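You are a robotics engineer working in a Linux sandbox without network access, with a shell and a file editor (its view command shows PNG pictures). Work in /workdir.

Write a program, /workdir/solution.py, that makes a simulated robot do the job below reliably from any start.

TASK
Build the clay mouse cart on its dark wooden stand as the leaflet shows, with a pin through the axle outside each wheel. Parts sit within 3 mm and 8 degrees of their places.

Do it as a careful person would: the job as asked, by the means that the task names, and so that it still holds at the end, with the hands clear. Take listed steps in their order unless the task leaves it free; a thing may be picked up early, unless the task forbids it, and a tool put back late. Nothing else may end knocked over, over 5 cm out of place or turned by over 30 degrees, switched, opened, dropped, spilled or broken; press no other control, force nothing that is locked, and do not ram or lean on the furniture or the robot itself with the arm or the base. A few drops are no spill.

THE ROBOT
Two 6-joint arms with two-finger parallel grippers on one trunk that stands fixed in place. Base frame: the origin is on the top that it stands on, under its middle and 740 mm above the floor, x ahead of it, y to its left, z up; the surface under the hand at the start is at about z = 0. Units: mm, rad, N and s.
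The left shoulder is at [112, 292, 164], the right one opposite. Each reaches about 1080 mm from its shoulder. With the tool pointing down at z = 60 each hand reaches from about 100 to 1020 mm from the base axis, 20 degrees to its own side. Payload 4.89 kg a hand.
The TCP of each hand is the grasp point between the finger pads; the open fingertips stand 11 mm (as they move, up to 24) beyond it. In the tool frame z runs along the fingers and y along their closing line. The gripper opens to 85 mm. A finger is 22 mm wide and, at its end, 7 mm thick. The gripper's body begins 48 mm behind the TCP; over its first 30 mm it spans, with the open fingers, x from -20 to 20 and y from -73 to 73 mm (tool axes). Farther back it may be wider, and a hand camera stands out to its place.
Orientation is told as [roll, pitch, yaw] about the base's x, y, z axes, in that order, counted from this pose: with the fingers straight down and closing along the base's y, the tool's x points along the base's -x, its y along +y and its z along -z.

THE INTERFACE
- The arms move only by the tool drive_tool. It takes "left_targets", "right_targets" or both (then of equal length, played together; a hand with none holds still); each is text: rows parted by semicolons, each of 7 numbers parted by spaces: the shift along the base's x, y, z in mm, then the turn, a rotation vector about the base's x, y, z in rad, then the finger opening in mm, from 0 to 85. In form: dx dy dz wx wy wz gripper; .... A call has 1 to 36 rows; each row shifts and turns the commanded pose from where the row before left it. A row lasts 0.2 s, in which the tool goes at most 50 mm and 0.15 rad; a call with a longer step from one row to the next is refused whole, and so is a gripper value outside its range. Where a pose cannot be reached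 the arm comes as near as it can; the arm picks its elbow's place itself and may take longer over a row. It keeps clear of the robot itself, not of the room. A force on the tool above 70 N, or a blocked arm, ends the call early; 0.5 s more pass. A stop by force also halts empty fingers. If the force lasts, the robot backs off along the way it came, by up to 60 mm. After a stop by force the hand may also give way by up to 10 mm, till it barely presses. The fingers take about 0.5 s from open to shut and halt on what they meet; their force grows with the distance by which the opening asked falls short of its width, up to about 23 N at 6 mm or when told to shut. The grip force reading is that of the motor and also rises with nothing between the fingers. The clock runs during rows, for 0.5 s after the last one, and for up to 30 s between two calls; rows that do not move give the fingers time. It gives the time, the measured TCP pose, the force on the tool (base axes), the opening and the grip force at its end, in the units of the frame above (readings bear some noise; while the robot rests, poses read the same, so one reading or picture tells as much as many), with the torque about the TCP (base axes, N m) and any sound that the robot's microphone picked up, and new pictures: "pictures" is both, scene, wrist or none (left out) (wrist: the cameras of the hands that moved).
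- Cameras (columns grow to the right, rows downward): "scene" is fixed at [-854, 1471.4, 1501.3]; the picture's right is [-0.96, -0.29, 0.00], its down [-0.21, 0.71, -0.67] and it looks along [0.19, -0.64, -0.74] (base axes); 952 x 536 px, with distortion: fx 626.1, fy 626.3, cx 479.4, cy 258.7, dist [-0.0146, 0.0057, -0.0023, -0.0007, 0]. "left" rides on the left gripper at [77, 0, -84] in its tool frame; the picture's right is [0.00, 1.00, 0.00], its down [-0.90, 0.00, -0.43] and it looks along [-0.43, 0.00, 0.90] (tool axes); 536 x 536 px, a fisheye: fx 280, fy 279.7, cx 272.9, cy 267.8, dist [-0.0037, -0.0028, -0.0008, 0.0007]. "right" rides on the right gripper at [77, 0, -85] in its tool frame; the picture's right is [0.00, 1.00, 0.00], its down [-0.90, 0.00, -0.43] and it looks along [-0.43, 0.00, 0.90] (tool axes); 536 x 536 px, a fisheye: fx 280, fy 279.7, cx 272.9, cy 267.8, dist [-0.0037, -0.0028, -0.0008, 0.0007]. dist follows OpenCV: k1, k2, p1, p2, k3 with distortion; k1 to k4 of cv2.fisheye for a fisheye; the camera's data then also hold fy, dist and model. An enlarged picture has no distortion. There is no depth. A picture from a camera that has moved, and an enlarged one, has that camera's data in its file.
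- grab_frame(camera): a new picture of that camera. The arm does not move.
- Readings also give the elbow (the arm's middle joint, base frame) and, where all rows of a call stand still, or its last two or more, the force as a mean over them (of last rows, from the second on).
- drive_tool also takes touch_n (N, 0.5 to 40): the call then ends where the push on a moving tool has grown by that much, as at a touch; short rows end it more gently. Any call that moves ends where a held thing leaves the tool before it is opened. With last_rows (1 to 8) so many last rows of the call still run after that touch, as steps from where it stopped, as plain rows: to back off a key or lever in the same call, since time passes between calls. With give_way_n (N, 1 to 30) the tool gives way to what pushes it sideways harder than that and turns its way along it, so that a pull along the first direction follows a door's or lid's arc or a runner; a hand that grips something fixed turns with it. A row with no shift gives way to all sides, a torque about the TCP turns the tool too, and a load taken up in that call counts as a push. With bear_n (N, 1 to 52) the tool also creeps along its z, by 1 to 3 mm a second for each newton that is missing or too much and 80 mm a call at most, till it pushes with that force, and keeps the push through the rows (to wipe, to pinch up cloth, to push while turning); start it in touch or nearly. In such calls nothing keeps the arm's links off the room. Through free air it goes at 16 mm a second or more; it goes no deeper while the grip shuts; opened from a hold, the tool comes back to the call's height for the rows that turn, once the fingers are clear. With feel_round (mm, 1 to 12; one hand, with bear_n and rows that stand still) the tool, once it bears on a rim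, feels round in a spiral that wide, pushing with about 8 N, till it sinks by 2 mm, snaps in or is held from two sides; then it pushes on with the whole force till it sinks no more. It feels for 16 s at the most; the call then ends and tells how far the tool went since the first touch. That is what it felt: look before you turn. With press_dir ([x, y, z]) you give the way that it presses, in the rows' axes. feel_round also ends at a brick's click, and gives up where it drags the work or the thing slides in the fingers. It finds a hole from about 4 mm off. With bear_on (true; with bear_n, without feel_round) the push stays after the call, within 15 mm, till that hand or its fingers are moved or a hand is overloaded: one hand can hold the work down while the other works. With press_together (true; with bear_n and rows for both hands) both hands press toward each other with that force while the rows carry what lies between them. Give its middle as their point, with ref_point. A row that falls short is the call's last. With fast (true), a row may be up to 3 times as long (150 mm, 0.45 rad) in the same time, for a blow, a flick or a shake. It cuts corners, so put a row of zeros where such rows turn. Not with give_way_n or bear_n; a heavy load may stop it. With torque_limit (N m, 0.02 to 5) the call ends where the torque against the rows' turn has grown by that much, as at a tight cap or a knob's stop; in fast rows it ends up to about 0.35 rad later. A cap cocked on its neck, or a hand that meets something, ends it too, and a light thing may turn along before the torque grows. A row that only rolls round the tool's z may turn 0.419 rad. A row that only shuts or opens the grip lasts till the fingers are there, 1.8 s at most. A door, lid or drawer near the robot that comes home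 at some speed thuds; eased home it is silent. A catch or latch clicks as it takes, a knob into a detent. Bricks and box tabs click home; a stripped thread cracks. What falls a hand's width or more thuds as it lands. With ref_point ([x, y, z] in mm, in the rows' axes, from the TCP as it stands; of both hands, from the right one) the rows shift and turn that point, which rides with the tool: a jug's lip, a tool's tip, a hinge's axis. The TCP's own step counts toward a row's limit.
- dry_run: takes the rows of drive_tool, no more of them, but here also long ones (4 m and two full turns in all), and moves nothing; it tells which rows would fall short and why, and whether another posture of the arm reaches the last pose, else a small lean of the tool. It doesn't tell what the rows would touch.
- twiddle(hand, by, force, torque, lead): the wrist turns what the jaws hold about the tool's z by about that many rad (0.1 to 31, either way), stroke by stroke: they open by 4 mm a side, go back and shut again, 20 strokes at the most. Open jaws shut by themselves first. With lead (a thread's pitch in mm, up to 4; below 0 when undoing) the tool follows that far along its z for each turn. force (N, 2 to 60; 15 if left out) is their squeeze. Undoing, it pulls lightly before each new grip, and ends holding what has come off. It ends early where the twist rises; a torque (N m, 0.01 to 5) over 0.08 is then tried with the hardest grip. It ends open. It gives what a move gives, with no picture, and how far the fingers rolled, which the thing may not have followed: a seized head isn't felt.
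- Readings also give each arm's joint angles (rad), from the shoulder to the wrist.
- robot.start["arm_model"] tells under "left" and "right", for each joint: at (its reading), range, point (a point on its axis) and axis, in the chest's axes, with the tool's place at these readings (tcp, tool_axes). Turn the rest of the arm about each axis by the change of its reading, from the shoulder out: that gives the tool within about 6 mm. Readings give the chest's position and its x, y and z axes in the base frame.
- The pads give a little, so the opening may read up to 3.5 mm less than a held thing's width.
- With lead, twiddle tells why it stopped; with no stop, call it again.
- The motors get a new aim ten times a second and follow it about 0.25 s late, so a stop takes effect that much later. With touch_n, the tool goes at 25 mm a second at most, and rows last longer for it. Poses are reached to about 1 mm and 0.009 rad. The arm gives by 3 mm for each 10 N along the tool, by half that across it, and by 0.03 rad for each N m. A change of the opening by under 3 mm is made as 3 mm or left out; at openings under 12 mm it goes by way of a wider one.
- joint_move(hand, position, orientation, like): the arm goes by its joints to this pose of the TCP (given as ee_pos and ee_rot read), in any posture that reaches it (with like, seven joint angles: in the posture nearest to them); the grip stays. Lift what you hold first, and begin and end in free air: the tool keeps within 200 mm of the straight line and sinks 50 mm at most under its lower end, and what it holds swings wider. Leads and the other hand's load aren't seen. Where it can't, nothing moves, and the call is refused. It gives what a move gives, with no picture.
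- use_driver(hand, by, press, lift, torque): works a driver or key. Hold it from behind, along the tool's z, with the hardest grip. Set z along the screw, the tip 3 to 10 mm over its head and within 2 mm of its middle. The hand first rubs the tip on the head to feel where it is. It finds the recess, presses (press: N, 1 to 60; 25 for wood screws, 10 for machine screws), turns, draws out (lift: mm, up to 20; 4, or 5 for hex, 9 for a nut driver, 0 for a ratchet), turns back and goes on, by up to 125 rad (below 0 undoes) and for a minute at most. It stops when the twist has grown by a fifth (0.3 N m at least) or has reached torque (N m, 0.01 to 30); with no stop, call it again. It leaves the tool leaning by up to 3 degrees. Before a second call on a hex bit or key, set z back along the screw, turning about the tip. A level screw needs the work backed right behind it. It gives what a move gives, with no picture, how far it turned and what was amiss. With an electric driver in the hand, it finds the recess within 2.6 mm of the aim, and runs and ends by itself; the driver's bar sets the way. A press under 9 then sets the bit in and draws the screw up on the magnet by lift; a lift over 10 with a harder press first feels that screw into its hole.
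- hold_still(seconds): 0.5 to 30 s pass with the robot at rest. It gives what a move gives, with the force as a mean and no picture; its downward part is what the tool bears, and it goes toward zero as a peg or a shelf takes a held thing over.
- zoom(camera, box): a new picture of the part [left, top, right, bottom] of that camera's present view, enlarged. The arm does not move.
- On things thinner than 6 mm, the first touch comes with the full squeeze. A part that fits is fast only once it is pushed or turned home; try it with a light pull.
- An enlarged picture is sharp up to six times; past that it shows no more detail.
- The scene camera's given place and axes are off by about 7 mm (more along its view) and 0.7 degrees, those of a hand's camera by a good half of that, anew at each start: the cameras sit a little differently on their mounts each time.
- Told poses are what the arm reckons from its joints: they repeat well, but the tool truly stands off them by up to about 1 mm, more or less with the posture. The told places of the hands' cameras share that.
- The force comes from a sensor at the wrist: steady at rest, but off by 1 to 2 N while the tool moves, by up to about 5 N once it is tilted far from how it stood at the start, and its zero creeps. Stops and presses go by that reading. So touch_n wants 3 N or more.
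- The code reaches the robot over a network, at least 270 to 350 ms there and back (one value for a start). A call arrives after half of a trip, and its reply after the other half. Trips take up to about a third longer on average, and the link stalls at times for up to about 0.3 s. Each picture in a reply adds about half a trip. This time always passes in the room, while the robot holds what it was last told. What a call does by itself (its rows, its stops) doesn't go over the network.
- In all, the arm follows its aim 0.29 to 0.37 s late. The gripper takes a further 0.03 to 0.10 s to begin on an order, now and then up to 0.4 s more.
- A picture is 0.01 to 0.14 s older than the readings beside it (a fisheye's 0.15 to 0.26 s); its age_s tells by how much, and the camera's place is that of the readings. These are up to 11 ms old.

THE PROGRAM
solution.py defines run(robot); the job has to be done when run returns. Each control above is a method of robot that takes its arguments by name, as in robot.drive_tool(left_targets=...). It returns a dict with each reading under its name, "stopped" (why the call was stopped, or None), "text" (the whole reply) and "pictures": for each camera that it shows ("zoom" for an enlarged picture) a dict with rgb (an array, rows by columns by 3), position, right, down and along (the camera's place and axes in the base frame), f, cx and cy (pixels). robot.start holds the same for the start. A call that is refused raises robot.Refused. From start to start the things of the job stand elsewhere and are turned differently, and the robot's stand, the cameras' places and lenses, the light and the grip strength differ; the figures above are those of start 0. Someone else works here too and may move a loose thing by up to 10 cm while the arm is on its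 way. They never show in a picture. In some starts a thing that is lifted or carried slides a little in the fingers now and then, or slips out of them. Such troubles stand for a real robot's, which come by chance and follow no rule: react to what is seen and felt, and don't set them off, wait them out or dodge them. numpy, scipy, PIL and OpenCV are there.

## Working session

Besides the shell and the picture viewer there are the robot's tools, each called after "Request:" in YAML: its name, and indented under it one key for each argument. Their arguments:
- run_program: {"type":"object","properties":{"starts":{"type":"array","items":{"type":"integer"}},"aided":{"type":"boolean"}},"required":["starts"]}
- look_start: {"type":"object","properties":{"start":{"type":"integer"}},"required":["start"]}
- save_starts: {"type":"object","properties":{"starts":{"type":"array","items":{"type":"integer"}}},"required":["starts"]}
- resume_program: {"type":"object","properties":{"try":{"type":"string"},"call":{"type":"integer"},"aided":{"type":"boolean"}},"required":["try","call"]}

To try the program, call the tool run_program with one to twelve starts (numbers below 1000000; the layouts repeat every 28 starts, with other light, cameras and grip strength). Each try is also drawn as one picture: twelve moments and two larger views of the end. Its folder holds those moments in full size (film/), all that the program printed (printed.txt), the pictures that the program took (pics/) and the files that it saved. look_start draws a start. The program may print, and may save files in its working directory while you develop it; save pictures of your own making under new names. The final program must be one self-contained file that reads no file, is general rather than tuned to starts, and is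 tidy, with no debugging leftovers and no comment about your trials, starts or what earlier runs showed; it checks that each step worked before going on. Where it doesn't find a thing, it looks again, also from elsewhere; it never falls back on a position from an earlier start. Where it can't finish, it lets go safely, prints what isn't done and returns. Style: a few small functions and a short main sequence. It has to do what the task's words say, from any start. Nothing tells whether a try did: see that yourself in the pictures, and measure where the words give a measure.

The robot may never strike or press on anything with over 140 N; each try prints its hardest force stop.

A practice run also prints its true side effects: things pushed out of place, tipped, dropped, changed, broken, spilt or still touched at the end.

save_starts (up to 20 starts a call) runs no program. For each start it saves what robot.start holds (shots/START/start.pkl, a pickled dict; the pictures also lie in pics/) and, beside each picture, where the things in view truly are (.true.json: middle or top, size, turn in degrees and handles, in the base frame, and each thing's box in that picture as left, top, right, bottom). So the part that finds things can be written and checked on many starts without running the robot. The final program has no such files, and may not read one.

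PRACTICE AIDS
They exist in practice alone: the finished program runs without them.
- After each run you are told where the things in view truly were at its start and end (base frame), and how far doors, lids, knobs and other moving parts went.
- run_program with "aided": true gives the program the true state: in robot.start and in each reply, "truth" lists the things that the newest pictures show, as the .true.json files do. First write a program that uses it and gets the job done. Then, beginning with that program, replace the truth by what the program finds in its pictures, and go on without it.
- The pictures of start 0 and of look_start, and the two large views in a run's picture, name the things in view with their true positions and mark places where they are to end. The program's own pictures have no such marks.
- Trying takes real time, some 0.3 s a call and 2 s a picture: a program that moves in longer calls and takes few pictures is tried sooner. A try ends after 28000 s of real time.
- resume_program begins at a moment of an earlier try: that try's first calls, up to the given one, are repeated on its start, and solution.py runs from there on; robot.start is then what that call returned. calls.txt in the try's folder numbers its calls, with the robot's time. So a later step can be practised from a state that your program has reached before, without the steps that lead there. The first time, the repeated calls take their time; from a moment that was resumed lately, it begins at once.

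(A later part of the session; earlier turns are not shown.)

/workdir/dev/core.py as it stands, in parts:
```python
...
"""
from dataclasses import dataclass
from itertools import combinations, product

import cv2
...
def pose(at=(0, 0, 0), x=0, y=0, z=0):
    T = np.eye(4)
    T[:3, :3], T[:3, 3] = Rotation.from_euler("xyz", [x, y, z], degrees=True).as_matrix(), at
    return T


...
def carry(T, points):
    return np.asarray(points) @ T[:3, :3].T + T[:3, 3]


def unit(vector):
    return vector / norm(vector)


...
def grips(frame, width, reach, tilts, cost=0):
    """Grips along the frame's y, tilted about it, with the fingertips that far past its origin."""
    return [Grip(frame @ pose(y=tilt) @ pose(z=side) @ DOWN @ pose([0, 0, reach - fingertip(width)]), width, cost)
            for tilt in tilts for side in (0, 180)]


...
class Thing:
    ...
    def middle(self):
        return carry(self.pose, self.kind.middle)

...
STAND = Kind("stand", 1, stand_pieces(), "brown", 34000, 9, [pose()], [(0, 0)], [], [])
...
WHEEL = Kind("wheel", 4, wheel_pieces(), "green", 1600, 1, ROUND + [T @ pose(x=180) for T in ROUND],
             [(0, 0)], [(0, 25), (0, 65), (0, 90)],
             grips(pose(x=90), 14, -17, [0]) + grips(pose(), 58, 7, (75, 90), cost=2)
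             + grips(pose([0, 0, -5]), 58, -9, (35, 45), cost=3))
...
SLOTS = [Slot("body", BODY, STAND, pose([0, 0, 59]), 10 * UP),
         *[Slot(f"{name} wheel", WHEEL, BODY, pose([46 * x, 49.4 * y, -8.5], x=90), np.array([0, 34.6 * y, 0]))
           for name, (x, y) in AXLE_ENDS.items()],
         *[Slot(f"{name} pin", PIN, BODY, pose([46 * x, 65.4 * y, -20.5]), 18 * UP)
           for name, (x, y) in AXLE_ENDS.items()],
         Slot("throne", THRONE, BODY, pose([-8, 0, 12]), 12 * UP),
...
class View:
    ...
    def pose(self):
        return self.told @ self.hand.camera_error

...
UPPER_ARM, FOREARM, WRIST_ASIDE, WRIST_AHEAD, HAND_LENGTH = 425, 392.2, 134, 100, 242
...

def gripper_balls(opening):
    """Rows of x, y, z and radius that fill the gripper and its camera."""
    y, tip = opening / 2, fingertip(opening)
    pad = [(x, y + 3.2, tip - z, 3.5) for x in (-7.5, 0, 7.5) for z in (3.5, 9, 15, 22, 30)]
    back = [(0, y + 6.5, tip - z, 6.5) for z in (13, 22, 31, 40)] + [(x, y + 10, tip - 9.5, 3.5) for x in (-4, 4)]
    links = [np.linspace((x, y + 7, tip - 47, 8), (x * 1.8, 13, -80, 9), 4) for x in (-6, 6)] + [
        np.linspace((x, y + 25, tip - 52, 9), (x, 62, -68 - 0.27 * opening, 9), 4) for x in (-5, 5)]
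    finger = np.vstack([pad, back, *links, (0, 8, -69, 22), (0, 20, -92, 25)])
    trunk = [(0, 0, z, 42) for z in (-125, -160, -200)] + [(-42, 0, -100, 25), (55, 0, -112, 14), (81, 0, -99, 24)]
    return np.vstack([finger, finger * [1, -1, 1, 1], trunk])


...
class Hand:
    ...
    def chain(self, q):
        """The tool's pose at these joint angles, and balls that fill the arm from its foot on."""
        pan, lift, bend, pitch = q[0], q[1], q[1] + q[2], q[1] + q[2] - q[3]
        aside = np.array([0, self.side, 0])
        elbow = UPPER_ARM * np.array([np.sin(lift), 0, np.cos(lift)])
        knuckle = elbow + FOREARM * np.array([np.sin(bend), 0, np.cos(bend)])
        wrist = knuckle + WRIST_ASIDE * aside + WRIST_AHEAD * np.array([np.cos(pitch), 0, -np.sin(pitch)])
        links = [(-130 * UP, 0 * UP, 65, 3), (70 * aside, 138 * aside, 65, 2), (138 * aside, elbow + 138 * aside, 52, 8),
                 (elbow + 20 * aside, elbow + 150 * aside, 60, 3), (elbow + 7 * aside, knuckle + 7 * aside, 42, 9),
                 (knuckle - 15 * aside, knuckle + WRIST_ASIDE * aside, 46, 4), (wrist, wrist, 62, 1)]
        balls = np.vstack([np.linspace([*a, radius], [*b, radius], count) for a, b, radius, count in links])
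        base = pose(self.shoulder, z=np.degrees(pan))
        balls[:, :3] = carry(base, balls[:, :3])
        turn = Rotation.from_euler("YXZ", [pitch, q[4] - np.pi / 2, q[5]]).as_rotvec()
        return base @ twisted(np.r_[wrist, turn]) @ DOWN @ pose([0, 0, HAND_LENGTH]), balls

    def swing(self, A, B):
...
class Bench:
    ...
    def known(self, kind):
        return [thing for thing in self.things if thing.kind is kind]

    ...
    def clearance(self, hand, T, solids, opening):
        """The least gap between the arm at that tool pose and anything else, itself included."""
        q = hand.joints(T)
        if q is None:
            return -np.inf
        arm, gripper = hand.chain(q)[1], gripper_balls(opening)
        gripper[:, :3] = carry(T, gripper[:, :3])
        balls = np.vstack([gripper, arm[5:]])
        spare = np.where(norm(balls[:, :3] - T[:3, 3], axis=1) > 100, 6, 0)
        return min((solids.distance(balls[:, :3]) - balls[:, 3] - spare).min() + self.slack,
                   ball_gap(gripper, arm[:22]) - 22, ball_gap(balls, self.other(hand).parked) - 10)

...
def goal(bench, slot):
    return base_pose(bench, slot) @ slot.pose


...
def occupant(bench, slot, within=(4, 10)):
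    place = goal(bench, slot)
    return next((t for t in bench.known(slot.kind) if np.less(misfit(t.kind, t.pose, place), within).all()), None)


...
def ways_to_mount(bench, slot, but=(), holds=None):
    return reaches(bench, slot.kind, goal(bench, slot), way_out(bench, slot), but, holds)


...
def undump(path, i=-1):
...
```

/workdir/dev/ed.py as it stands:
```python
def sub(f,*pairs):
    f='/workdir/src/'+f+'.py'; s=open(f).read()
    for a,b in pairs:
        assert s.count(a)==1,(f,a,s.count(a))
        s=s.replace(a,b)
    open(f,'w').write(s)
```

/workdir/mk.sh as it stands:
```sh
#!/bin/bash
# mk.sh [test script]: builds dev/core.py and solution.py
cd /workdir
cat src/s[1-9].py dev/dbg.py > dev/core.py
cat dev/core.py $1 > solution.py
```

```bash
cd /workdir; cat src/s5*.py
```

```text
# ---------------------------------------------------------------------------- planning

HOVER, RUN_UP, STAND_OFF = 5, 8, 45
LIFT, BACK_OFF = 40 * UP, pose([0, 0, -STAND_OFF])
BOARD_LEVEL = [Piece(None, box([0, -600, 0], [700, 800, BOARD_TOP]))]


@dataclass
class Reach:
    """A way for a hand to hold a part at a pose, and the opening with which it comes or goes."""
    cost: float
    hand: Hand
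    grip: Grip
    pose: np.ndarray
    opening: float


def base_pose(bench, slot):
    """Where the slot's base is, or will be."""
    if not bench.known(STAND):
        raise Setback("the stand is not in sight")
    if slot.base is STAND or occupant(bench, SLOTS[0]):
        return bench.known(slot.base)[0].pose
    return goal(bench, SLOTS[0])


def goal(bench, slot):
    return base_pose(bench, slot) @ slot.pose


def way_out(bench, slot):
    """The shift that takes a part well clear of its slot."""
    way = base_pose(bench, slot)[:3, :3] @ slot.way_out
    return way + (HOVER + RUN_UP) * unit(way)


def misfit(kind, T, place):
    """By how many mm and degrees a part at T is off its place."""
    axes = [0, 2] if len(kind.twins) == 1 else [2]
    turn = min(max(angle(T[:3, axis], (place @ twin)[:3, axis]) for axis in axes) for twin in kind.twins)
    return norm(carry(T, kind.middle) - carry(place, kind.middle)), turn


def occupant(bench, slot, within=(4, 10)):
    place = goal(bench, slot)
    return next((t for t in bench.known(slot.kind) if np.less(misfit(t.kind, t.pose, place), within).all()), None)


def open_slots(bench):
    return [slot for slot in SLOTS if not (bench.known(STAND) and occupant(bench, slot))]


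def loose_things(bench):
    mounted = [occupant(bench, slot) for slot in SLOTS if bench.known(STAND)]
    return [thing for thing in bench.things if thing not in mounted and thing.kind is not STAND]


def strain(bench, hand, T):
    """How awkward a tool pose is, obstacles aside."""
    tilt = angle(T[:3, 2], -UP)
    q = hand.joints(T) if tilt < 100 else None
    if q is None:
        return np.inf
    margin = np.minimum(q - JOINT_RANGES[:, 0], JOINT_RANGES[:, 1] - q).min()
    return (tilt / 45) ** 2 + 0.1 / margin + 0.7 * (hand is not bench.nearer_hand(T[:3, 3])) + 3 * bench.repeats(T)


def reaches(bench, kind, place, way, but=(), holds=None):
    """The best Reach, if any, for each hand and grip on a part at that place, which leaves it by that way."""
    on_table = carry(place, kind.points)[:, 2].min() < BOARD_TOP / 2
    around = bench.around(*but) + [(bench.boards if on_table else BOARD_LEVEL, pose())]
    others, everything = Solids(around), Solids(around + [(kind.pieces, place)])
    hover = way - RUN_UP * unit(way)
    sight = Solids(around + [(kind.pieces, shifted(place, hover))])
    mouth = place[:3, 3] + hover - (HOVER - 1) * unit(way) + lathe([(2, 0), (6, 0)], 8)

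    def reach(cost, hand, grip, T):
        tool, gap = T @ grip.pose, 10
        for shift in (0 * way, way / 3, way * 2 / 3, way, way + LIFT):
            gap = min(gap, bench.clearance(hand, shifted(tool, shift), others, grip.width))
            if gap < 1:
                return None
        room, opening = max((min(bench.clearance(hand, tool @ pose([0, 0, -back]), everything, opening)
                                 for back in np.linspace(0, STAND_OFF, 5)), opening)
                            for opening in np.clip(grip.width + np.array([6, 12, 20]), 16, 85))
        hidden = way is not LIFT and (sight.entry((shifted(tool, hover) @ CAMERA)[:3, 3], mouth).min(axis=1) < 1).mean()
        return Reach(cost + 3 / gap + 3 / room + 3 * hidden, hand, grip, T, opening) if room > 1 else None

    found = {}
    for hand, grip in holds or product(bench.hands, kind.grips):
        poses = [place @ twin for twin in kind.twins]
        best = None
        for cost, T in sorted(((strain(bench, hand, T @ grip.pose), T) for T in poses), key=lambda pair: pair[0]):
            if cost + 0.7 < (best.cost if best else np.inf):
                best = min(filter(None, (best, reach(cost, hand, grip, T))), key=lambda r: r.cost, default=None)
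        if best:
            found[hand, grip] = best
    return found


def cheapest(takes, puts):
    """The cost of the best hold that suits both ends of a move, and that hold."""
    return min(((takes[hold].cost + puts[hold].cost + hold[1].cost, hold) for hold in takes if hold in puts),
               key=lambda pair: pair[0], default=(np.inf, None))


def way_off(bench, thing):
    """The way a thing has to leave: off the slot that it is on, else up."""
    slots = [slot for slot in SLOTS if slot.kind is thing.kind and occupant(bench, slot, (20, 25)) is thing]
    return way_out(bench, slots[0]) if slots else LIFT


def ways_to_take(bench, thing, but=()):
    way = way_off(bench, thing)
    others = Solids([(ROOM, pose())] + [t.solid for t in loose_things(bench) if t not in (thing, *but)])
    gaps = [others.distance(thing.points + way * part).min() for part in np.linspace(0, 1, 9)]
    return {} if min(gaps) < min(gaps[0], 0) - 1.5 else reaches(bench, thing.kind, thing.pose, way, (thing, *but))


def ways_to_mount(bench, slot, but=(), holds=None):
    return reaches(bench, slot.kind, goal(bench, slot), way_out(bench, slot), but, holds)


def free_spots(bench, near, but):
    """A few points of bare table with room around them, the nearest first."""
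    solids, spots = Solids(bench.around(*but)[1:]), []
    inner = TABLE[14:-14:3, 16:-20:3].reshape(-1, 3)
    for spot in sorted(inner[solids.distance(inner + 30 * UP) > 90], key=lambda spot: norm(spot - near)):
        if all(norm(spot - other) > 90 for other in spots) and (bench.bare[norm(TABLE - spot, axis=2) < 70] > 0).all():
            spots.append(spot)
    return spots[:7]


def prospect(bench, slot, T, mounts, but):
    """The cost of mounting a part that lies at T; much more if it has to be turned once more before."""
    def tilt(grip):
        return min(angle((slot.pose @ twin @ grip.pose)[:3, 2], -UP) for twin in slot.kind.twins)

    cost = cheapest(reaches(bench, slot.kind, T, LIFT, but, list(mounts)), mounts)[0] if mounts else np.inf
    takes = reaches(bench, slot.kind, T, LIFT, but) if cost > 30 else {}
    return min([cost] + [30 + take.cost + tilt(take.grip) / 5 for take in takes.values()])


def plan_aside(bench, kind, takes, near, but=()):
    """The hold and the Reach for laying a part on the table so that it is easy to mount from there."""
    slot = next(slot for slot in open_slots(bench) + SLOTS if slot.kind is kind)
    mounts = ways_to_mount(bench, slot, but)
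    best = np.inf, None, None
    for spot in free_spots(bench, near, but):
        for (x, y), z in product(kind.rests, range(0, 360, 45)):
            T = pose(spot, x, y, z) @ pose(-kind.middle)
            T = shifted(T, (0.5 - carry(T, kind.points)[:, 2].min()) * UP)
            puts = reaches(bench, kind, T, LIFT, but, list(takes))
            cost, hold = cheapest(takes, puts)
            if cost + 4 < best[0]:
                cost += prospect(bench, slot, T, mounts, but)
                best = min(best, (cost, hold, puts[hold]), key=lambda plan: plan[0])
        if best[0] < 20:
            break
    return best[1:]


def plan_take(bench, slot, thing):
    """What to pick up, and how: the thing itself to mount or to turn it, or else one that is in its way."""
    takes, mounts = ways_to_take(bench, thing), ways_to_mount(bench, slot, [thing])
    cost, hold = cheapest(takes, mounts)
    while hold and not bench.route(hold[0], takes[hold].pose @ hold[1].pose @ BACK_OFF, takes[hold].opening):
        del takes[hold]
        cost, hold = cheapest(takes, mounts)
    note('plan', slot.name, euler(thing.pose), len(takes), len(mounts), round(cost, 1)) #DBG
    if cost < 14:
        return thing, takes[hold]
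    near = [t for t in loose_things(bench) if t is not thing and Solids([t.solid]).distance(thing.points).min() < 90]
    blockers = [t for t in near if cheapest(ways_to_take(bench, thing, [t]), mounts)[0] < min(cost, 14)]
    for other in blockers + [thing] + ([] if takes else near):
        ways = ways_to_take(bench, other)
        aside = plan_aside(bench, other.kind, ways, other.middle, [other])[0] if ways else None
        note('  aside', other.kind.name, len(ways), aside is not None) #DBG
        if aside:
            return other, ways[aside]
    return hold and (thing, takes[hold])


def plan_shove(bench, thing):
    """A hand, its pose with shut fingers behind the thing, and a shift to where that can be taken; or None."""
    points, parts = thing.points, np.linspace(0, 1, 13)
    solids = Solids(bench.around(thing) + [(bench.boards, pose())])

    def trouble(shift):
        gaps = [solids.distance(points + 3 * UP + shift * part).min() for part in parts]
        free = min(gaps) > min(gaps[0], 0) - 2
        takes = reaches(bench, thing.kind, shifted(thing.pose, shift), LIFT, [thing]) if free else {}
        return min((take.cost + take.grip.cost for take in takes.values()), default=np.inf) + norm(shift) / 40

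    def pushers(shift):
        along = unit(shift)
        behind = thing.middle + (((points - thing.middle) @ along).min() - 16) * along
        frame = pose([*behind[:2], points[:, 2].min()], z=np.degrees(np.arctan2(along[1], along[0])))
        for aside, x, y, z in product((0, 4, -4), (0, 12, -12, 55, -55), (0, -20, -55), range(0, 360, 90)):
            T = frame @ pose([0, aside, 0], x, y) @ pose(z=z) @ DOWN @ pose([0, 0, -fingertip(0)])
            yield shifted(T, (frame[2, 3] + 6.5 - carry(T, gripper_balls(0)[:, :3])[:, 2].min()) * UP)

    def room(hand, T, shift):
        gap = 10
        for U in [shifted(T, shift * part) for part in parts] + [T @ BACK_OFF]:
            gap = gap > 0 and min(gap, bench.clearance(hand, U, solids, 0) - bench.slack)
        return gap

    heading = goal(bench, SLOTS[0])[:3, 0] * [1, 1, 0]
    shifts = [length * carry(pose(z=z), heading) for z in range(0, 360, 15) for length in (40, 80, 120, 170)]
    for cost, shift in sorted(((trouble(shift), shift) for shift in shifts), key=lambda pair: pair[0])[:20]:
        stroke = shift + 15 * unit(shift)
        ways = [(hand, T, stroke) for hand, T in product(bench.hands, pushers(shift)) if cost < np.inf]
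        ways = [(strain(bench, *way[:2]) + 3 / gap, way) for way in ways if (gap := room(*way)) > 0.5]
        if ways:
            return min(ways, key=lambda pair: pair[0])[1]
```

```bash
cd /workdir; cat src/s6*.py; cat dev/dbg.py; cat dev/t4.py
```

```text
# ---------------------------------------------------------------------------- handling

TRIES_PER_SLOT, TRIES_PER_HOLD = 14, 3


def fetch(bench, slot):
    """The nearest loose part for the slot, freshly seen."""
    for _ in range(len(bench.regions) + 2):
        parts = [thing for thing in loose_things(bench) if thing.kind is slot.kind]
        if not parts:
            bench.search()
            continue
        part = min(parts, key=lambda thing: norm(thing.middle - goal(bench, slot)[:3, 3]))
        bench.scan(bench.nearer_hand(part.middle), part.middle, 190 + 0.6 * part.kind.size)
        if part in loose_things(bench):
            return part
    raise Setback(f"no {slot.kind.name} is in sight")


def confirm(bench, hand, thing):
    """Makes sure that the thing is still where it was seen."""
    view, before = hand.photo(thing.middle, 20 + 1.1 * thing.kind.size), thing.middle
    if bench.track(thing, [view], (1.5, 1.5, 0.6, 1.5, 1.5, 2)) < FAINT or norm(thing.middle - before) > 4:
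        raise Setback(f"the {thing.kind.name} has moved")


def has_lost_load(hand):
    return hand.load is not None and not -4 < hand.width() - hand.load.width < 8


def gauge_load(bench, hand, views=()):
    """Measures how the part lies between the fingers, where it may have slid; tells whether it shows."""
    load = hand.load
    if not showing(views, Thing(load.kind, hand.pose @ load.pose)):
        views = [*views, hand.photo(carry(hand.pose, load.middle), 20 + 1.1 * load.kind.size)]
    if has_lost_load(hand):
        raise Setback(f"the {load.kind.name} has slipped out")
    pads, expected = hand.pose @ pose([0, 0, fingertip(load.width) - 7]), hand.pose @ load.grasped

    def fitted(turn, leeway):
        return fit(load.kind, pads @ pose(y=turn) @ inv(pads) @ expected, views, bench.around()[1:], leeway, pads)

    firm, firm_share = fitted(0, (1.5, 0.4, 0.4, 1, 1.5, 1))
    turns = [0] if firm_share > LIKELY else [0, 20, -20, 40, -40]
    slid, slid_share = max((fitted(turn, (3, 0.6, 12, 1.5, 15, 1.5)) for turn in turns), key=lambda pair: pair[1])
    for T, share in ((firm, firm_share), (slid, slid_share)): note('  load', euler(inv(pads) @ T @ inv(expected) @ pads), round(share, 2), hand.width()) #DBG
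    if max(firm_share, slid_share) < FAINT:
        return False
    load.pose = inv(hand.pose) @ firm
    if slid_share > max(firm_share + 0.1, LIKELY) or misfit(load.kind, firm, expected)[0] > 2:
        load.pose = load.grasped = inv(hand.pose) @ slid
    return True


def set_upright(hand, wheel):
    """Turns a wheel that is askew in its rack, where it would jam."""
    axis = wheel.pose[:3, 2]
    pivot = pose(wheel.middle - 22 * UP)
    hand.slide(moved(pivot, np.r_[0, 0, 0, np.cross(axis, axis * [1, 1, 0])]) @ inv(pivot) @ hand.pose)


def lift(bench, hand, way, idle_force, opening):
    """Takes the part off in two steps; puts it back if more than its own weight hangs on the hand."""
    start, kind = hand.pose, hand.load.kind
    for part in (0.25, 1):
        arrived = hand.slide(shifted(start, part * way), step=4)
        note('  weight', hand.force() - idle_force + kind.weight * UP) #DBG
        if not arrived or norm(hand.force() - idle_force + kind.weight * UP) > 3:
            if not has_lost_load(hand):
                hand.slide(start, step=2)
                release(bench, hand, opening)
            raise Setback(f"the {kind.name} did not come free")


def pick(bench, thing, take):
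    hand, grip, way = take.hand, take.grip, way_off(bench, thing)
    tool = inv(thing.pose) @ take.pose @ grip.pose
    note('pick', thing.kind.name, hand.name, euler(take.pose @ grip.pose @ DOWN), grip.width, take.opening, hand.reading['time']) #DBG
    bench.tried.append(take.pose @ grip.pose)
    hand.set_opening(take.opening)
    bench.travel(hand, thing.pose @ tool @ BACK_OFF)
    confirm(bench, hand, thing)
    idle_force = hand.force()
    if not hand.slide(thing.pose @ tool, step=5, touch_n=5):
        if norm((thing.pose @ tool - hand.pose)[:3, 3]) > 4:
            raise Setback(f"the fingers met something at the {thing.kind.name}")
        hand.slide(hand.pose @ pose([0, 0, -1]))
    confirm(bench, hand, thing)
    hand.set_opening(0)
    note('  width', hand.width(), hand.force()) #DBG
    if not -4 < hand.width() - grip.width < 3:
        hand.set_opening(take.opening)
        raise Setback(f"the fingers did not close on the {thing.kind.name}")
    off = twist_between(pose(), inv(hand.pose) @ thing.pose @ tool)
    grasped = twisted(off * [1, 0, 1, 0, 1, 0]) @ inv(tool)
    hand.load = Load(thing.kind, grasped, grasped, grip.width, thing.pose)
    bench.things.remove(thing)
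    if thing.kind is WHEEL and rack_under(thing) and abs(thing.pose[2, 2]) > 0.05:
        set_upright(hand, thing)
    lift(bench, hand, way, idle_force, take.opening)
    gauge_load(bench, hand)
    return hand


def shove(bench, thing, hand, start, stroke):
    """Pushes a thing out of a tight place with the shut fingertips."""
    note('shove', thing.kind.name, hand.name, euler(start @ DOWN), stroke, hand.reading.get('time')) #DBG
    bench.tried.append(start)
    hand.set_opening(0)
    bench.travel(hand, start @ BACK_OFF)
    if hand.slide(start, step=5, touch_n=4):
        hand.slide(shifted(start, stroke), step=4, touch_n=5)
        thing.pose = shifted(thing.pose, (hand.pose - start)[:3, 3] * [1, 1, 0])
    hand.slide(hand.pose @ BACK_OFF, step=10)


def take_up(bench, slot):
    """Picks up a part for the slot, or one that is in its way; returns the hand."""
    part = fetch(bench, slot)
    if plan := plan_take(bench, slot, part):
        return pick(bench, *plan)
    if bench.slack and (plan := plan_shove(bench, part)):
        shove(bench, part, *plan)
        raise Setback(f"the {part.kind.name} had to be pushed clear")
    raise bench.no_way(f"to take the {part.kind.name}")


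def release(bench, hand, opening):
    """Lets go, draws back, and notes where the part has been left."""
    bench.things.append(Thing(hand.load.kind, hand.pose @ hand.load.pose))
    hand.set_opening(opening)
    hand.load, bench.slack = None, 0
    hand.slide(hand.pose @ BACK_OFF, step=10)


class Fitting:
    """Puts a held part on its slot, guided by pictures that show both."""

    def __init__(self, bench, hand, slot, place):
        self.bench, self.hand, self.slot = bench, hand, slot
        self.base = bench.known(slot.base)[0]
        self.seen, self.seat = self.base.pose, inv(self.base.pose) @ place
        self.out, self.depth = unit(way_out(bench, slot)), norm(slot.way_out)

    def tool_at(self, distance):
        return shifted(self.base.pose @ self.seat, distance * self.out) @ inv(self.hand.load.pose)

    def miss(self, offset=0):
        """How far the part has still to go in, and how far it is off sideways."""
        shift = (self.hand.pose @ self.hand.load.pose - self.base.pose @ self.seat)[:3, 3] - offset
        return shift @ self.out, norm(np.cross(shift, self.out))

    def gauge(self):
        hand, slot, base = self.hand, self.slot, self.base
        mouth = carry(base.pose, slot.pose[:3, 3] + slot.way_out)
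        view = hand.photo(mouth, 40 + 0.9 * slot.kind.size + norm((hand.pose @ hand.load.pose)[:3, 3] - mouth))
        if not gauge_load(self.bench, hand, [view]):
            raise Setback(f"the {slot.kind.name} does not show in the hand")
        base.pose = self.seen
        share = self.bench.track(base, [view], (1.5, 1.5, 0.4, 0.4, 0.4, 1))
        if 0 < share < (0.5 if hand.load.tries == 1 else 0.3):
            raise Setback(f"the {base.kind.name} has moved")
        note('  miss', np.array(self.miss()), self.hand.force(), self.hand.reading['stopped'] and 'STOP') #DBG

    def line_up(self, offset):
        """Brings the part before the slot, always from the same side, so that the joints' play doesn't count."""
        for _ in range(5):
            hover = shifted(self.tool_at(self.depth + HOVER), offset)
            start = shifted(hover, RUN_UP * self.out)
            if not self.hand.drive(straight(self.hand.pose, start, 5) + straight(start, hover, 3), touch_n=8):
                raise Setback(f"the {self.slot.kind.name} met something")
            self.gauge()
            if self.miss(offset)[1] < 0.5:
                return

    def push_home(self):
        """Enters by a few mm first, then goes all the way; tells whether the part is home."""
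        for distance in (self.depth - 4, 0.4, 0):
            way = (distance - self.miss()[0]) * self.out
            free = self.hand.slide(shifted(self.hand.pose, way), step=1.5, touch_n=5)
            self.gauge()
            left, aside = self.miss()
            if left < 1.4 or aside > 2 or not free:
                break
        return left < 2.5 and aside < 2

    def draw_out(self):
        if not has_lost_load(self.hand):
            self.hand.slide(shifted(self.hand.pose, (self.depth + HOVER - self.miss()[0]) * self.out), step=3)

    def put_on(self):
        self.bench.travel(self.hand, shifted(self.tool_at(self.depth + HOVER + RUN_UP), LIFT))
        self.gauge()
        sight = (self.tool_at(self.depth) @ CAMERA - self.base.pose @ self.seat)[:3, 3] - self.depth * self.out
        unsure = unit(np.cross(self.out, np.cross(sight, self.out)))
        for nudge in (0, 0, 1.3, -1.3, 2.6, -2.6):
            try:
                self.line_up(nudge * unsure)
                if self.push_home():
                    return
            except Setback:
                self.draw_out()
                raise
            self.draw_out()
        raise Setback(f"the {self.slot.name} would not go on")


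def present_hold(hand):
    return hand, Grip(inv(hand.load.pose), hand.load.width, 0)


def lay_aside(bench, hand):
    """Lays the held part on a free spot of the table, or else back where it was."""
    load, hold = hand.load, present_hold(hand)
    put = plan_aside(bench, load.kind, {hold: Reach(0, *hold, None, 0)}, hand.pose[:3, 3])[1]
    place, opening = (put.pose, put.opening) if put else (load.origin, load.width + 10)
    tool = place @ inv(load.pose)
    note('aside', put is not None, dump(bench), euler(place), euler(tool @ DOWN), hand.reading['time']) #DBG
    bench.travel(hand, shifted(tool, LIFT))
    gauge_load(bench, hand)
    hand.slide(place @ inv(load.pose), step=2, touch_n=5)
    release(bench, hand, opening)
    bench.scan(hand, carry(place, load.kind.middle), 260)


def inspect(bench, hand):
    bench.scan(hand, goal(bench, SLOTS[0])[:3, 3] + 15 * UP, 250)


def advance(bench, slot):
    """Moves one part: into the slot if that can be done, else aside."""
    hand = next((hand for hand in bench.hands if hand.load), None)
    if hand:
        inspect(bench, bench.other(hand))
    else:
        hand = take_up(bench, slot)
    hand.load.tries += 1
    hold = present_hold(hand)
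    put = ways_to_mount(bench, slot, holds=[hold]).get(hold) if hand.load.kind is slot.kind else None
    if put and hand.load.tries <= TRIES_PER_HOLD:
        note('mount', slot.name, euler(put.pose @ put.grip.pose @ DOWN), put.opening, round(put.cost, 1), hand.reading['time']) #DBG
        bench.tried.append(put.pose @ put.grip.pose)
        Fitting(bench, hand, slot, put.pose).put_on()
        release(bench, hand, put.opening)
        inspect(bench, hand)
    else:
        lay_aside(bench, hand)


def recover(bench):
    """Takes empty hands up from the table, and notes where a part has been lost."""
    for hand in bench.hands:
        if has_lost_load(hand):
            bench.search_next(hand.load.origin[:3, 3])
            bench.search_next(hand.pose[:3, 3])
            hand.load = None
        if hand.load is None and hand.pose[2, 3] < 150:
            hand.slide(hand.pose @ BACK_OFF, step=10)


def attempt(bench, step, *arguments):
    """Tells whether a step went without a setback."""
    try:
        step(bench, *arguments)
        return True
    except (Setback, bench.robot.Refused) as setback:
        note('SETBACK', setback, [dump(bench)] + [(str(h.reading['stopped'])[:60], h.reading['time']) for h in bench.hands if 'stopped' in h.reading]) #DBG
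        bench.setback = setback
        recover(bench)
        return False


def assemble(bench):
    """Fills the slots in the leaflet's order, till all are filled or one has had its tries."""
    tries = dict.fromkeys(SLOTS, 0)
    while open_slots(bench) and tries[slot := open_slots(bench)[0]] < TRIES_PER_SLOT:
        tries[slot] += 1
        attempt(bench, advance, slot) if bench.known(STAND) else attempt(bench, Bench.search)


def withdraw(bench, hand):
    """Frees the hand and takes it clear of the work."""
    if hand.load and not attempt(bench, lay_aside, hand) and hand.load:
        hand.slide(shifted(hand.pose, -carry(hand.pose, hand.load.points)[:, 2].min() * UP), step=5, touch_n=5)
        release(bench, hand, hand.load.width + 10)
    attempt(bench, Bench.park, hand)


def run(robot):
    bench = Bench(robot)
    if any(attempt(bench, Bench.get_bearings) for _ in range(3)):
        assemble(bench)
    for hand in sorted(bench.hands, key=lambda hand: hand.load is None):
        withdraw(bench, hand)
    if open_slots(bench):
        print(f"Not done: {', '.join(slot.name for slot in open_slots(bench))}. Last setback: {bench.setback}.")
    dump(bench) #DBG
    note('END', [slot.name for slot in open_slots(bench)]) #DBG


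import pickle, warnings
warnings.simplefilter('ignore')
_log = open('log.txt', 'w')
def note(*a):
    with np.printoptions(precision=2, suppress=True, linewidth=200):
        print(*a, flush=True, file=_log)
def euler(T): return np.r_[T[:3,3],Rotation.from_matrix(T[:3,:3]).as_euler('xyz',degrees=True)].round(1)
def _strip(r): return dict(r, pictures={k: {a: b for a, b in v.items() if a != 'rgb'} for k, v in (r.get('pictures') or {}).items()})
class _Rec:
    def __init__(s, robot):
        s.robot, s.start, s.Refused, s.f = robot, robot.start, robot.Refused, open('calls.pkl', 'wb')
        pickle.dump(('start', {}, _strip(robot.start)), s.f)
    def __getattr__(s, name):
        def call(**k):
            r = getattr(s.robot, name)(**k)
            pickle.dump((name, k, _strip(r)), s.f); s.f.flush()
            if r.get('stopped') and 'as much as was asked' not in r['stopped']: note('STOPPED', r['stopped'][:150], r['time'])
            return r
        return call
_run = run
def run(robot): _run(_Rec(robot))
_dumps = []
def dump(bench):
    nm = lambda t: (t.kind.name, t.pose)
    d = dict(things=[nm(t) for t in bench.things], leaflet=(bench.leaflet[0][0].points, bench.leaflet[1]), racks=[(r[0][0].points, r[1]) for r in bench.racks], bare=bench.bare, boarded=bench.boarded, bumps=bench.tried,
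             hands=[dict(pose=h.pose, opening=h.opening, reading=_strip(h.reading), camera_error=h.camera_error, white=h.white, mounts=h.mounts,
                         load=h.load and (h.load.kind.name, h.load.pose, h.load.grasped, h.load.width, h.load.origin)) for h in bench.hands])
    _dumps.append(d); pickle.dump(_dumps, open('dumps.pkl', 'wb')); return len(_dumps) - 1
def undump(path, i=-1):
    d = pickle.load(open(path, 'rb'))[i]; K = {k.name: k for k in KINDS}
    class R: start = d['hands'][0]['reading']
    b = Bench(R); b.things = [Thing(K[n], T) for n, T in d['things']]; b.tried = d['bumps']
    if 'boarded' in d: b.bare, b.boarded = [cv2.resize(d[k], TABLE.shape[1::-1]) for k in ('bare', 'boarded')]; b.map_table([])
    else: b.bare = d['bare'].reshape(57, 121).T
    b.leaflet = [Piece(None, d['leaflet'][0])], d['leaflet'][1]; b.racks = [([Piece(None, p)], T) for p, T in d['racks']]
    for h, e in zip(b.hands, d['hands']):
        vars(h).update(e); h.load = e['load'] and Load(K[e['load'][0]], *e['load'][1:])
    return b
"""t4.py KIND N SEED: plans (no robot) for a part lying at a random spot of a saved state"""
from o3 import *
import sys,time,glob
core.note=lambda *a:None
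K={k.name:k for k in KINDS}[sys.argv[1]]; rng=np.random.default_rng(int(sys.argv[3]))
runs=[r for r in sorted(glob.glob('../runs/013*')) if r[-2:] not in ('54','57')]
for n in range(int(sys.argv[2])):
    b=undump(rng.choice(runs)+'/dumps.pkl'); b.tried=[]
    for h in b.hands: h.pose=h.home
    i=max(j for j,s in enumerate(SLOTS) if s.kind is K); gone=[occupant(b,s) for s in SLOTS[i:]]; b.things=[t for t in b.things if t not in gone]
    st=b.known(STAND)[0].middle; sol=Solids(b.around()[1:]); brd=Solids([(b.boards,pose())]); base=Solids([(STAND.pieces[:1],b.known(STAND)[0].pose)])
    while 1:
        rest=K.rests[rng.integers(len(K.rests))]; T=pose(np.r_[st[:2]+rng.normal(size=2)*[90,170],0],*rest,rng.uniform(0,360))@pose(-K.middle)
        P=carry(T,K.points); F=P*[1,1,0]+5*UP; on=[(brd.distance(F)<0).mean(),(base.distance(F)<0).mean()]
        if any(0<o<0.8 for o in on): continue
        z=12 if on[0] else 15.5 if on[1] else 0; T=shifted(T,(z+0.3-P[:,2].min())*UP); P=carry(T,K.points)
        if sol.distance(P+UP).min()>0 and 170<P[:,0].mean()<620: break
    th=Thing(K,T); b.things.append(th); out=[]; t0=time.time(); slot=SLOTS[i]; head=f"{(th.middle-st*[1,1,0]).round()} z{z} {rest}"
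    for it in range(10):
        plan=plan_take(b,slot,th)
        if not plan:
            p=b.slack and plan_shove(b,th)
            if p: th.pose=shifted(th.pose,p[2]-15*unit(p[2])); out.append('shove%.0f'%(norm(p[2])-15))
            elif b.slack==3: out.append('FAIL'); break
            else: b.no_way(''); out.append('-')
            continue
        thing,take=plan; hold=take.hand,take.grip; b.things.remove(thing)
        put=ways_to_mount(b,slot,holds=[hold]).get(hold) if thing.kind is K else None
        if put: out.append('mount%d'%K.grips.index(take.grip)); break
        put=plan_aside(b,thing.kind,{hold:take},thing.middle)[1]; b.slack=0
        if not put: out.append('FAILaside'); break
        thing.pose=put.pose; b.things.append(thing); out.append('aside%d'%thing.kind.grips.index(take.grip))
    print(head,' '.join(out),'%.0fs'%(time.time()-t0),flush=True)
```

```bash
cd /workdir/dev; export OMP_NUM_THREADS=1 OPENBLAS_NUM_THREADS=1; (timeout 400 python t4.py wheel 12 1 > /tmp/w1.txt 2>&1 &) ; timeout 400 python t4.py wheel 12 2 > /tmp/w2.txt 2>&1; cat /tmp/w1.txt; echo; cat /tmp/w2.txt
```

```text
[-148.   28.    7.] z0 (0, 0) mount6 25s
[  68. -280.   19.] z12 (0, 0) mount8 2s
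[-58.  -0.  23.] z15.5 (0, 0) - - FAIL 34s
[-128.   57.    7.] z0 (0, 0) - mount6 24s
```

```bash
cd /workdir/dev; export OMP_NUM_THREADS=1 OPENBLAS_NUM_THREADS=1; cat o3.py | head -30; (timeout 100 python -c "
import faulthandler,sys; faulthandler.dump_traceback_later(80)
sys.argv=['t4.py','wheel','3','1']; exec(open('t4.py').read())" > /tmp/w1.txt 2>&1 &) ; timeout 100 python -c "
import faulthandler,sys; faulthandler.dump_traceback_later(95)
sys.argv=['t4.py','wheel','3','2']; exec(open('t4.py').read())" > /tmp/w2.txt 2>&1; cat /tmp/w1.txt; echo; cat /tmp/w2.txt
```

```text
from core import *
import core
np.set_printoptions(precision=2,suppress=True,linewidth=200)
core.note=lambda *a:print('   ',*a)
def why(b,h,T,solids,opening):
    q=h.joints(T)
    if q is None: return 'unreachable'
    arm,g=h.chain(q)[1],gripper_balls(opening); g0=g.copy(); g[:,:3]=carry(T,g[:,:3]); balls=np.vstack([g,arm[5:]])
    d=solids.distance(balls[:,:3])-balls[:,3]-np.where(norm(balls[:,:3]-T[:3,3],axis=1)>100,6,0); i=d.argmin()
    return f'{d[i]:.1f} ball {g0[i] if i<len(g) else ("arm",i-len(g)+5)} at {balls[i]} self {ball_gap(g,arm[:22]):.0f} other {ball_gap(balls,b.other(h).parked)-10:.0f} q {q}'
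if __name__=='__main__':
    b=undump('../runs/010_start14/dumps.pkl'); th,take=plan_take(b,SLOTS[-1],b.known(PARASOL)[0]); h=take.hand
    G=take.pose@take.grip.pose@pose([0,0,-45]); s=Solids(b.around()); print(h.name,euler(G@DOWN),why(b,h,G,s,30))
    for T in h.swing(h.pose,shifted(G,80*UP)): print(euler(T@DOWN),why(b,h,T,s,30)[:90])
    b=undump('../runs/010_start6/dumps.pkl'); h=b.left; slot=open_slots(b)[0]; print(slot.name); s=Solids(b.around())
    P=goal(b,slot); 
    for tw in WHEEL.twins:
        T=P@tw@inv(h.load.pose)
        if angle(T[:3,2],-UP)<20: print(euler(T@DOWN),why(b,h,T,s,14)); print('     ',why(b,h,T,s,20))
[-148.   28.    7.] z0 (0, 0) mount6 22s
[  68. -280.   19.] z12 (0, 0) mount8 2s
[-58.  -0.  23.] z15.5 (0, 0) - - FAIL 31s

Timeout (0:01:35)!
Thread 0x00007f35ea4cd780 (most recent call first):
  <invalid frame>
```

```bash
cd /workdir/dev; export OMP_NUM_THREADS=1 OPENBLAS_NUM_THREADS=1; timeout 200 python -c "
import signal,sys,traceback
def h(s,f): traceback.print_stack(f); print('---',flush=True); signal.alarm(20)
signal.signal(signal.SIGALRM,h); signal.alarm(20)
sys.argv=['t4.py','wheel','1','2']; exec(open('t4.py').read())" 2>&1 | grep -v '^    ' | sed 's/.*dev\///' | tail -60
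```

```text
  File "<string>", line 20, in <module>
core.py", line 1153, in plan_take
core.py", line 1129, in plan_aside
core.py", line 1071, in reaches
core.py", line 1059, in reach
core.py", line 1059, in <genexpr>
core.py", line 1059, in <genexpr>
core.py", line 800, in clearance
core.py", line 621, in gripper_balls
---
  File "<string>", line 5, in <module>
  File "<string>", line 20, in <module>
core.py", line 1153, in plan_take
core.py", line 1132, in plan_aside
core.py", line 1116, in prospect
core.py", line 1071, in reaches
core.py", line 1056, in reach
core.py", line 805, in clearance
core.py", line 627, in ball_gap
---
  File "<string>", line 5, in <module>
  File "<string>", line 20, in <module>
core.py", line 1153, in plan_take
core.py", line 1132, in plan_aside
core.py", line 1116, in prospect
core.py", line 1071, in reaches
core.py", line 1059, in reach
core.py", line 1059, in <genexpr>
core.py", line 1059, in <genexpr>
core.py", line 804, in clearance
core.py", line 115, in distance
---
  File "<string>", line 5, in <module>
  File "<string>", line 30, in <module>
core.py", line 1132, in plan_aside
core.py", line 1116, in prospect
core.py", line 1071, in reaches
core.py", line 1056, in reach
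core.py", line 800, in clearance
core.py", line 693, in chain
  File "<frozen abc>", line 117, in __instancecheck__
---
  File "<string>", line 5, in <module>
  File "<string>", line 20, in <module>
core.py", line 1153, in plan_take
core.py", line 1129, in plan_aside
core.py", line 1071, in reaches
core.py", line 1059, in reach
core.py", line 1059, in <genexpr>
core.py", line 1059, in <genexpr>
core.py", line 800, in clearance
core.py", line 621, in gripper_balls
---
```

```bash
cd /workdir; cat dev/ed.py; python - <<'E'
import sys; sys.path.insert(0,'dev')
from ed import sub
sub('s1',("from dataclasses import dataclass\n","from dataclasses import dataclass\nfrom functools import cache\n"),
 ("def unit(vector):","""def carry_balls(T, balls):
    return np.c_[carry(T, balls[:, :3]), balls[:, 3]]


def unit(vector):"""))
sub('s3',("def gripper_balls(opening):","@cache\ndef gripper_balls(opening):"),
 ("""        balls = np.vstack([np.linspace([*a, radius], [*b, radius], count) for a, b, radius, count in links])
        base = pose(self.shoulder, z=np.degrees(pan))
        balls[:, :3] = carry(base, balls[:, :3])
""","""        balls = np.vstack([np.linspace([*a, radius], [*b, radius], count) for a, b, radius, count in links])
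        base = pose(self.shoulder, z=np.degrees(pan))
"""),
 ("pose([0, 0, HAND_LENGTH]), balls\n","pose([0, 0, HAND_LENGTH]), carry_balls(base, balls)\n"))
sub('s4',("""        arm, gripper = hand.chain(q)[1], gripper_balls(opening)
        gripper[:, :3] = carry(T, gripper[:, :3])
""","""        arm, gripper = hand.chain(q)[1], carry_balls(T, gripper_balls(opening))
"""))
E
./mk.sh; cd dev; export OMP_NUM_THREADS=1 OPENBLAS_NUM_THREADS=1; sed -i 's/^    for it in range(10):/    print(head,end=" ",flush=True); head=slot.name\n    for it in range(5):/' t4.py; timeout 100 python -c "
import signal,sys,cProfile,pstats
def h(s,f): raise KeyboardInterrupt
signal.signal(signal.SIGALRM,h); signal.alarm(60)
sys.argv=['t4.py','wheel','1','2']
p=cProfile.Profile(); p.enable()
try: exec(open('t4.py').read())
except KeyboardInterrupt: pass
p.disable(); pstats.Stats(p).sort_stats('cumtime').print_stats(25)" 2>&1 | sed 's/\/nix.*site-packages//' | cut -c1-150 | tail -40
```

```text
def sub(f,*pairs):
    f='/workdir/src/'+f+'.py'; s=open(f).read()
    for a,b in pairs:
        assert s.count(a)==1,(f,a,s.count(a))
        s=s.replace(a,b)
    open(f,'w').write(s)
[ 70. 350.  19.] z12 (0, 0)          32300013 function calls (32242274 primitive calls) in 59.831 seconds

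   Ordered by: cumulative time
   List reduced from 2286 to 25 due to restriction <25>

   ncalls  tottime  percall  cumtime  percall filename:lineno(function)
    389/1    0.006    0.000   60.000   60.000 {built-in method builtins.exec}
        1    0.000    0.000   59.282   59.282 /workdir/dev/core.py:1143(plan_take)
      128    0.202    0.002   58.880    0.460 /workdir/dev/core.py:1048(reaches)
        1    0.002    0.002   56.918   56.918 /workdir/dev/core.py:1124(plan_aside)
    22431    0.252    0.000   54.696    0.002 /workdir/dev/core.py:1057(reach)
    78250    1.373    0.000   52.968    0.001 /workdir/dev/core.py:800(clearance)
       41    0.002    0.000   33.897    0.827 /workdir/dev/core.py:1114(prospect)
154181/111563    0.084    0.000   30.373    0.000 {built-in method builtins.min}
     7239    0.011    0.000   30.282    0.004 {built-in method builtins.max}
    11385    0.034    0.000   30.203    0.003 /workdir/dev/core.py:1063(<genexpr>)
    78174    5.069    0.000   21.081    0.000 /workdir/dev/core.py:689(chain)
    78213    0.146    0.000   20.473    0.000 /workdir/dev/core.py:119(distance)
    78341   10.710    0.000   10.710    0.000 /workdir/dev/core.py:116(heights)
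    78341    8.816    0.000    8.816    0.000 {method 'reduceat' of 'numpy.ufunc' objects}
   555820    5.524    0.000    8.737    0.000 /numpy/_core/function_base.py:26(linspace)
   132964    3.970    0.000    5.205    0.000 /workdir/dev/core.py:674(joints)
   199961    2.764    0.000    3.947    0.000 /workdir/dev/core.py:27(pose)
   156342    1.113    0.000    3.905    0.000 /workdir/dev/core.py:632(ball_gap)
     1780    0.040    0.000    3.725    0.002 {built-in method builtins.sorted}
    78547    0.121    0.000    3.675    0.000 /workdir/dev/core.py:1073(<genexpr>)
    76944    0.204    0.000    3.553    0.000 /workdir/dev/core.py:1038(strain)
   235093    2.174    0.000    2.995    0.000 /numpy/lib/_index_tricks_impl.py:344(__getitem__)
   156344    0.239    0.000    2.951    0.000 /workdir/dev/core.py:62(carry_balls)
   156342    0.428    0.000    2.423    0.000 /scipy/spatial/distance.py:2793(cdist)
  1017864    2.091    0.000    2.091    0.000 {method 'reduce' of 'numpy.ufunc' objects}
```

```bash
cd /workdir/dev; export OMP_NUM_THREADS=1 OPENBLAS_NUM_THREADS=1; cat > o15.py <<'E'
from o3 import *
import glob,time
core.note=lambda *a:None
runs=[r for r in sorted(glob.glob('../runs/013*')) if r[-2:] not in ('54','57')]
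for r in runs:
  for i in (1,2,3,4):
    b=undump(r+'/dumps.pkl'); b.tried=[]
    gone=[occupant(b,s) for s in SLOTS[i:]]; b.things=[t for t in b.things if t not in gone]
    t0=time.time(); m=ways_to_mount(b,SLOTS[i])
    print(r[-7:],b.known(STAND)[0].middle.round(),SLOTS[i].name,goal(b,SLOTS[i])[:3,3].round(),{(h.name[0],WHEEL.grips.index(g)):round(float(v.cost),1) for (h,g),v in m.items() if WHEEL.grips.index(g)>5},round(time.time()-t0,1))
E
python o15.py
```

```text
start19 [283. 152.  36.] rear left wheel [326. 101.  52.] {('r', 6): 6.8, ('r', 7): 6.0, ('r', 8): 5.5, ('r', 9): 5.5, ('l', 6): 6.0, ('l', 7): 5.2, ('l', 8): 4.8, ('l', 9): 4.7} 2.0
start19 [283. 152.  36.] front left wheel [234. 106.  52.] {('r', 6): 7.3, ('r', 7): 6.2, ('r', 8): 5.6, ('r', 9): 5.6, ('l', 6): 6.6, ('l', 7): 5.2, ('l', 8): 4.9, ('l', 9): 4.7} 1.3
start19 [283. 152.  36.] rear right wheel [331. 200.  52.] {('l', 6): 7.9, ('l', 7): 5.6, ('l', 8): 5.1, ('l', 9): 5.1} 1.4
start19 [283. 152.  36.] front right wheel [239. 204.  52.] {('l', 8): 6.0, ('l', 9): 6.0} 0.5
start21 [386. 118.  37.] rear left wheel [428.  65.  53.] {('r', 6): 7.0, ('r', 7): 6.0, ('r', 8): 5.5, ('r', 9): 5.5, ('l', 7): 5.8, ('l', 8): 5.7, ('l', 9): 5.3} 1.9
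start21 [386. 118.  37.] front left wheel [337.  72.  53.] {('r', 6): 7.1, ('r', 7): 6.1, ('r', 8): 5.5, ('r', 9): 5.5, ('l', 6): 6.4, ('l', 7): 5.3, ('l', 8): 5.1, ('l', 9): 4.8} 1.5
start21 [386. 118.  37.] rear right wheel [436. 164.  53.] {('l', 6): 6.3, ('l', 7): 5.4, ('l', 8): 4.8, ('l', 9): 4.8} 2.2
start21 [386. 118.  37.] front right wheel [344. 170.  53.] {('l', 6): 5.8, ('l', 7): 5.6, ('l', 8): 5.1, ('l', 9): 5.1} 1.6
start24 [311. 168.  35.] rear left wheel [362. 124.  51.] {('r', 6): 8.3, ('r', 7): 6.0, ('r', 8): 5.4, ('r', 9): 5.4, ('l', 6): 7.8, ('l', 7): 5.2, ('l', 8): 4.8, ('l', 9): 4.7} 2.1
start24 [311. 168.  35.] front left wheel [271. 113.  51.] {('r', 6): 8.5, ('r', 7): 6.1, ('r', 8): 5.5, ('r', 9): 5.5, ('l', 6): 8.2, ('l', 7): 5.2, ('l', 8): 5.0, ('l', 9): 4.7} 1.5
start24 [311. 168.  35.] rear right wheel [352. 222.  52.] {('l', 6): 5.9, ('l', 7): 5.7, ('l', 8): 5.1, ('l', 9): 5.1} 1.4
start24 [311. 168.  35.] front right wheel [260. 212.  51.] {('l', 8): 6.1, ('l', 9): 6.1} 0.9
start25 [337. 153.  37.] rear left wheel [385. 105.  53.] {('r', 6): 7.2, ('r', 7): 6.0, ('r', 8): 5.4, ('r', 9): 5.4, ('l', 6): 7.7, ('l', 7): 5.3, ('l', 8): 5.0, ('l', 9): 5.0} 2.0
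start25 [337. 153.  37.] front left wheel [293. 102.  53.] {('r', 6): 6.4, ('r', 7): 6.1, ('r', 8): 5.5, ('r', 9): 5.5, ('l', 6): 5.7, ('l', 7): 5.2, ('l', 8): 4.9, ('l', 9): 4.7} 1.6
start25 [337. 153.  37.] rear right wheel [382. 203.  52.] {('l', 6): 5.8, ('l', 7): 5.5, ('l', 8): 5.0, ('l', 9): 5.0} 1.4
start25 [337. 153.  37.] front right wheel [290. 201.  53.] {('l', 6): 7.7, ('l', 7): 5.9, ('l', 8): 5.5, ('l', 9): 5.5} 1.3
start35 [320. 155.  37.] rear left wheel [365. 105.  53.] {('r', 6): 7.3, ('r', 7): 6.0, ('r', 8): 5.5, ('r', 9): 5.5, ('l', 6): 6.7, ('l', 7): 5.3, ('l', 8): 5.0, ('l', 9): 4.8} 2.1
start35 [320. 155.  37.] front left wheel [273. 107.  53.] {('r', 6): 7.3, ('r', 7): 6.1, ('r', 8): 5.5, ('r', 9): 5.5, ('l', 6): 6.7, ('l', 7): 5.2, ('l', 8): 4.9, ('l', 9): 4.7} 1.4
start35 [320. 155.  37.] rear right wheel [367. 204.  53.] {('l', 6): 6.8, ('l', 7): 5.5, ('l', 8): 5.0, ('l', 9): 5.0} 1.3
start35 [320. 155.  37.] front right wheel [275. 206.  53.] {('l', 6): 7.6, ('l', 7): 5.9, ('l', 8): 5.5, ('l', 9): 5.5} 1.1
start37 [320. 159.  35.] rear left wheel [374. 119.  51.] {('r', 6): 8.4, ('r', 7): 6.1, ('r', 8): 5.4, ('r', 9): 5.4, ('l', 7): 5.2, ('l', 8): 4.8, ('l', 9): 4.8} 1.7
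start37 [320. 159.  35.] front left wheel [283. 103.  52.] {('r', 6): 7.5, ('r', 7): 6.0, ('r', 8): 5.5, ('r', 9): 5.5, ('l', 6): 7.0, ('l', 7): 5.2, ('l', 8): 5.0, ('l', 9): 4.7} 1.4
start37 [320. 159.  35.] rear right wheel [357. 216.  51.] {('l', 6): 8.5, ('l', 7): 5.8, ('l', 8): 5.2, ('l', 9): 5.2} 1.4
start37 [320. 159.  35.] front right wheel [266. 200.  52.] {('l', 8): 6.2, ('l', 9): 6.2} 1.0
start60 [296. 160.  37.] rear left wheel [341. 109.  53.] {('r', 6): 7.0, ('r', 7): 6.0, ('r', 8): 5.5, ('r', 9): 5.5, ('l', 6): 6.4, ('l', 7): 5.2, ('l', 8): 4.9, ('l', 9): 4.8} 2.1
start60 [296. 160.  37.] front left wheel [249. 111.  53.] {('r', 6): 7.1, ('r', 7): 6.1, ('r', 8): 5.6, ('r', 9): 5.6, ('l', 6): 6.4, ('l', 7): 5.2, ('l', 8): 4.9, ('l', 9): 4.7} 1.4
start60 [296. 160.  37.] rear right wheel [342. 208.  53.] {('l', 6): 7.2, ('l', 7): 5.6, ('l', 8): 5.1, ('l', 9): 5.1} 1.4
start60 [296. 160.  37.] front right wheel [250. 209.  53.] {('l', 8): 6.0, ('l', 9): 6.0} 0.9
start69 [300. 167.  36.] rear left wheel [345. 116.  51.] {('r', 6): 8.2, ('r', 7): 6.0, ('r', 8): 5.5, ('r', 9): 5.5, ('l', 6): 7.6, ('l', 7): 5.2, ('l', 8): 4.8, ('l', 9): 4.7} 2.0
start69 [300. 167.  36.] front left wheel [253. 119.  52.] {('r', 6): 7.9, ('r', 7): 6.1, ('r', 8): 5.5, ('r', 9): 5.5, ('l', 6): 7.3, ('l', 7): 5.2, ('l', 8): 4.9, ('l', 9): 4.7} 1.4
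start69 [300. 167.  36.] rear right wheel [348. 215.  52.] {('l', 6): 7.7, ('l', 7): 5.5, ('l', 8): 5.0, ('l', 9): 5.0} 1.3
start69 [300. 167.  36.] front right wheel [256. 218.  52.] {('l', 6): 10.9, ('l', 7): 8.3, ('l', 8): 6.0, ('l', 9): 6.0} 0.9
start71 [290. 152.  36.] rear left wheel [342. 107.  53.] {('r', 6): 10.2, ('r', 7): 6.0, ('r', 8): 5.5, ('r', 9): 5.5, ('l', 6): 9.8, ('l', 7): 5.3, ('l', 8): 5.0, ('l', 9): 4.8} 1.7
start71 [290. 152.  36.] front left wheel [250.  98.  53.] {('r', 6): 6.4, ('r', 7): 6.1, ('r', 8): 5.6, ('r', 9): 5.6, ('l', 6): 5.7, ('l', 7): 5.2, ('l', 8): 5.0, ('l', 9): 4.7} 1.4
start71 [290. 152.  36.] rear right wheel [331. 206.  52.] {('l', 6): 7.6, ('l', 7): 5.8, ('l', 8): 5.3, ('l', 9): 5.3} 1.3
start71 [290. 152.  36.] front right wheel [240. 196.  52.] {} 0.9
start78 [369. 168.  36.] rear left wheel [414. 118.  52.] {('r', 7): 6.0, ('r', 8): 5.4, ('r', 9): 5.4, ('l', 7): 5.3, ('l', 8): 4.8, ('l', 9): 4.8} 1.7
start78 [369. 168.  36.] front left wheel [322. 120.  52.] {('r', 6): 7.3, ('r', 7): 6.0, ('r', 8): 5.5, ('r', 9): 5.5, ('l', 6): 6.7, ('l', 7): 5.2, ('l', 8): 4.8, ('l', 9): 4.7} 1.7
start78 [369. 168.  36.] rear right wheel [416. 217.  52.] {('l', 7): 5.4, ('l', 8): 4.9, ('l', 9): 4.9} 1.2
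start78 [369. 168.  36.] front right wheel [324. 219.  52.] {('l', 6): 5.9, ('l', 7): 5.7, ('l', 8): 5.2, ('l', 9): 5.2} 1.3
```

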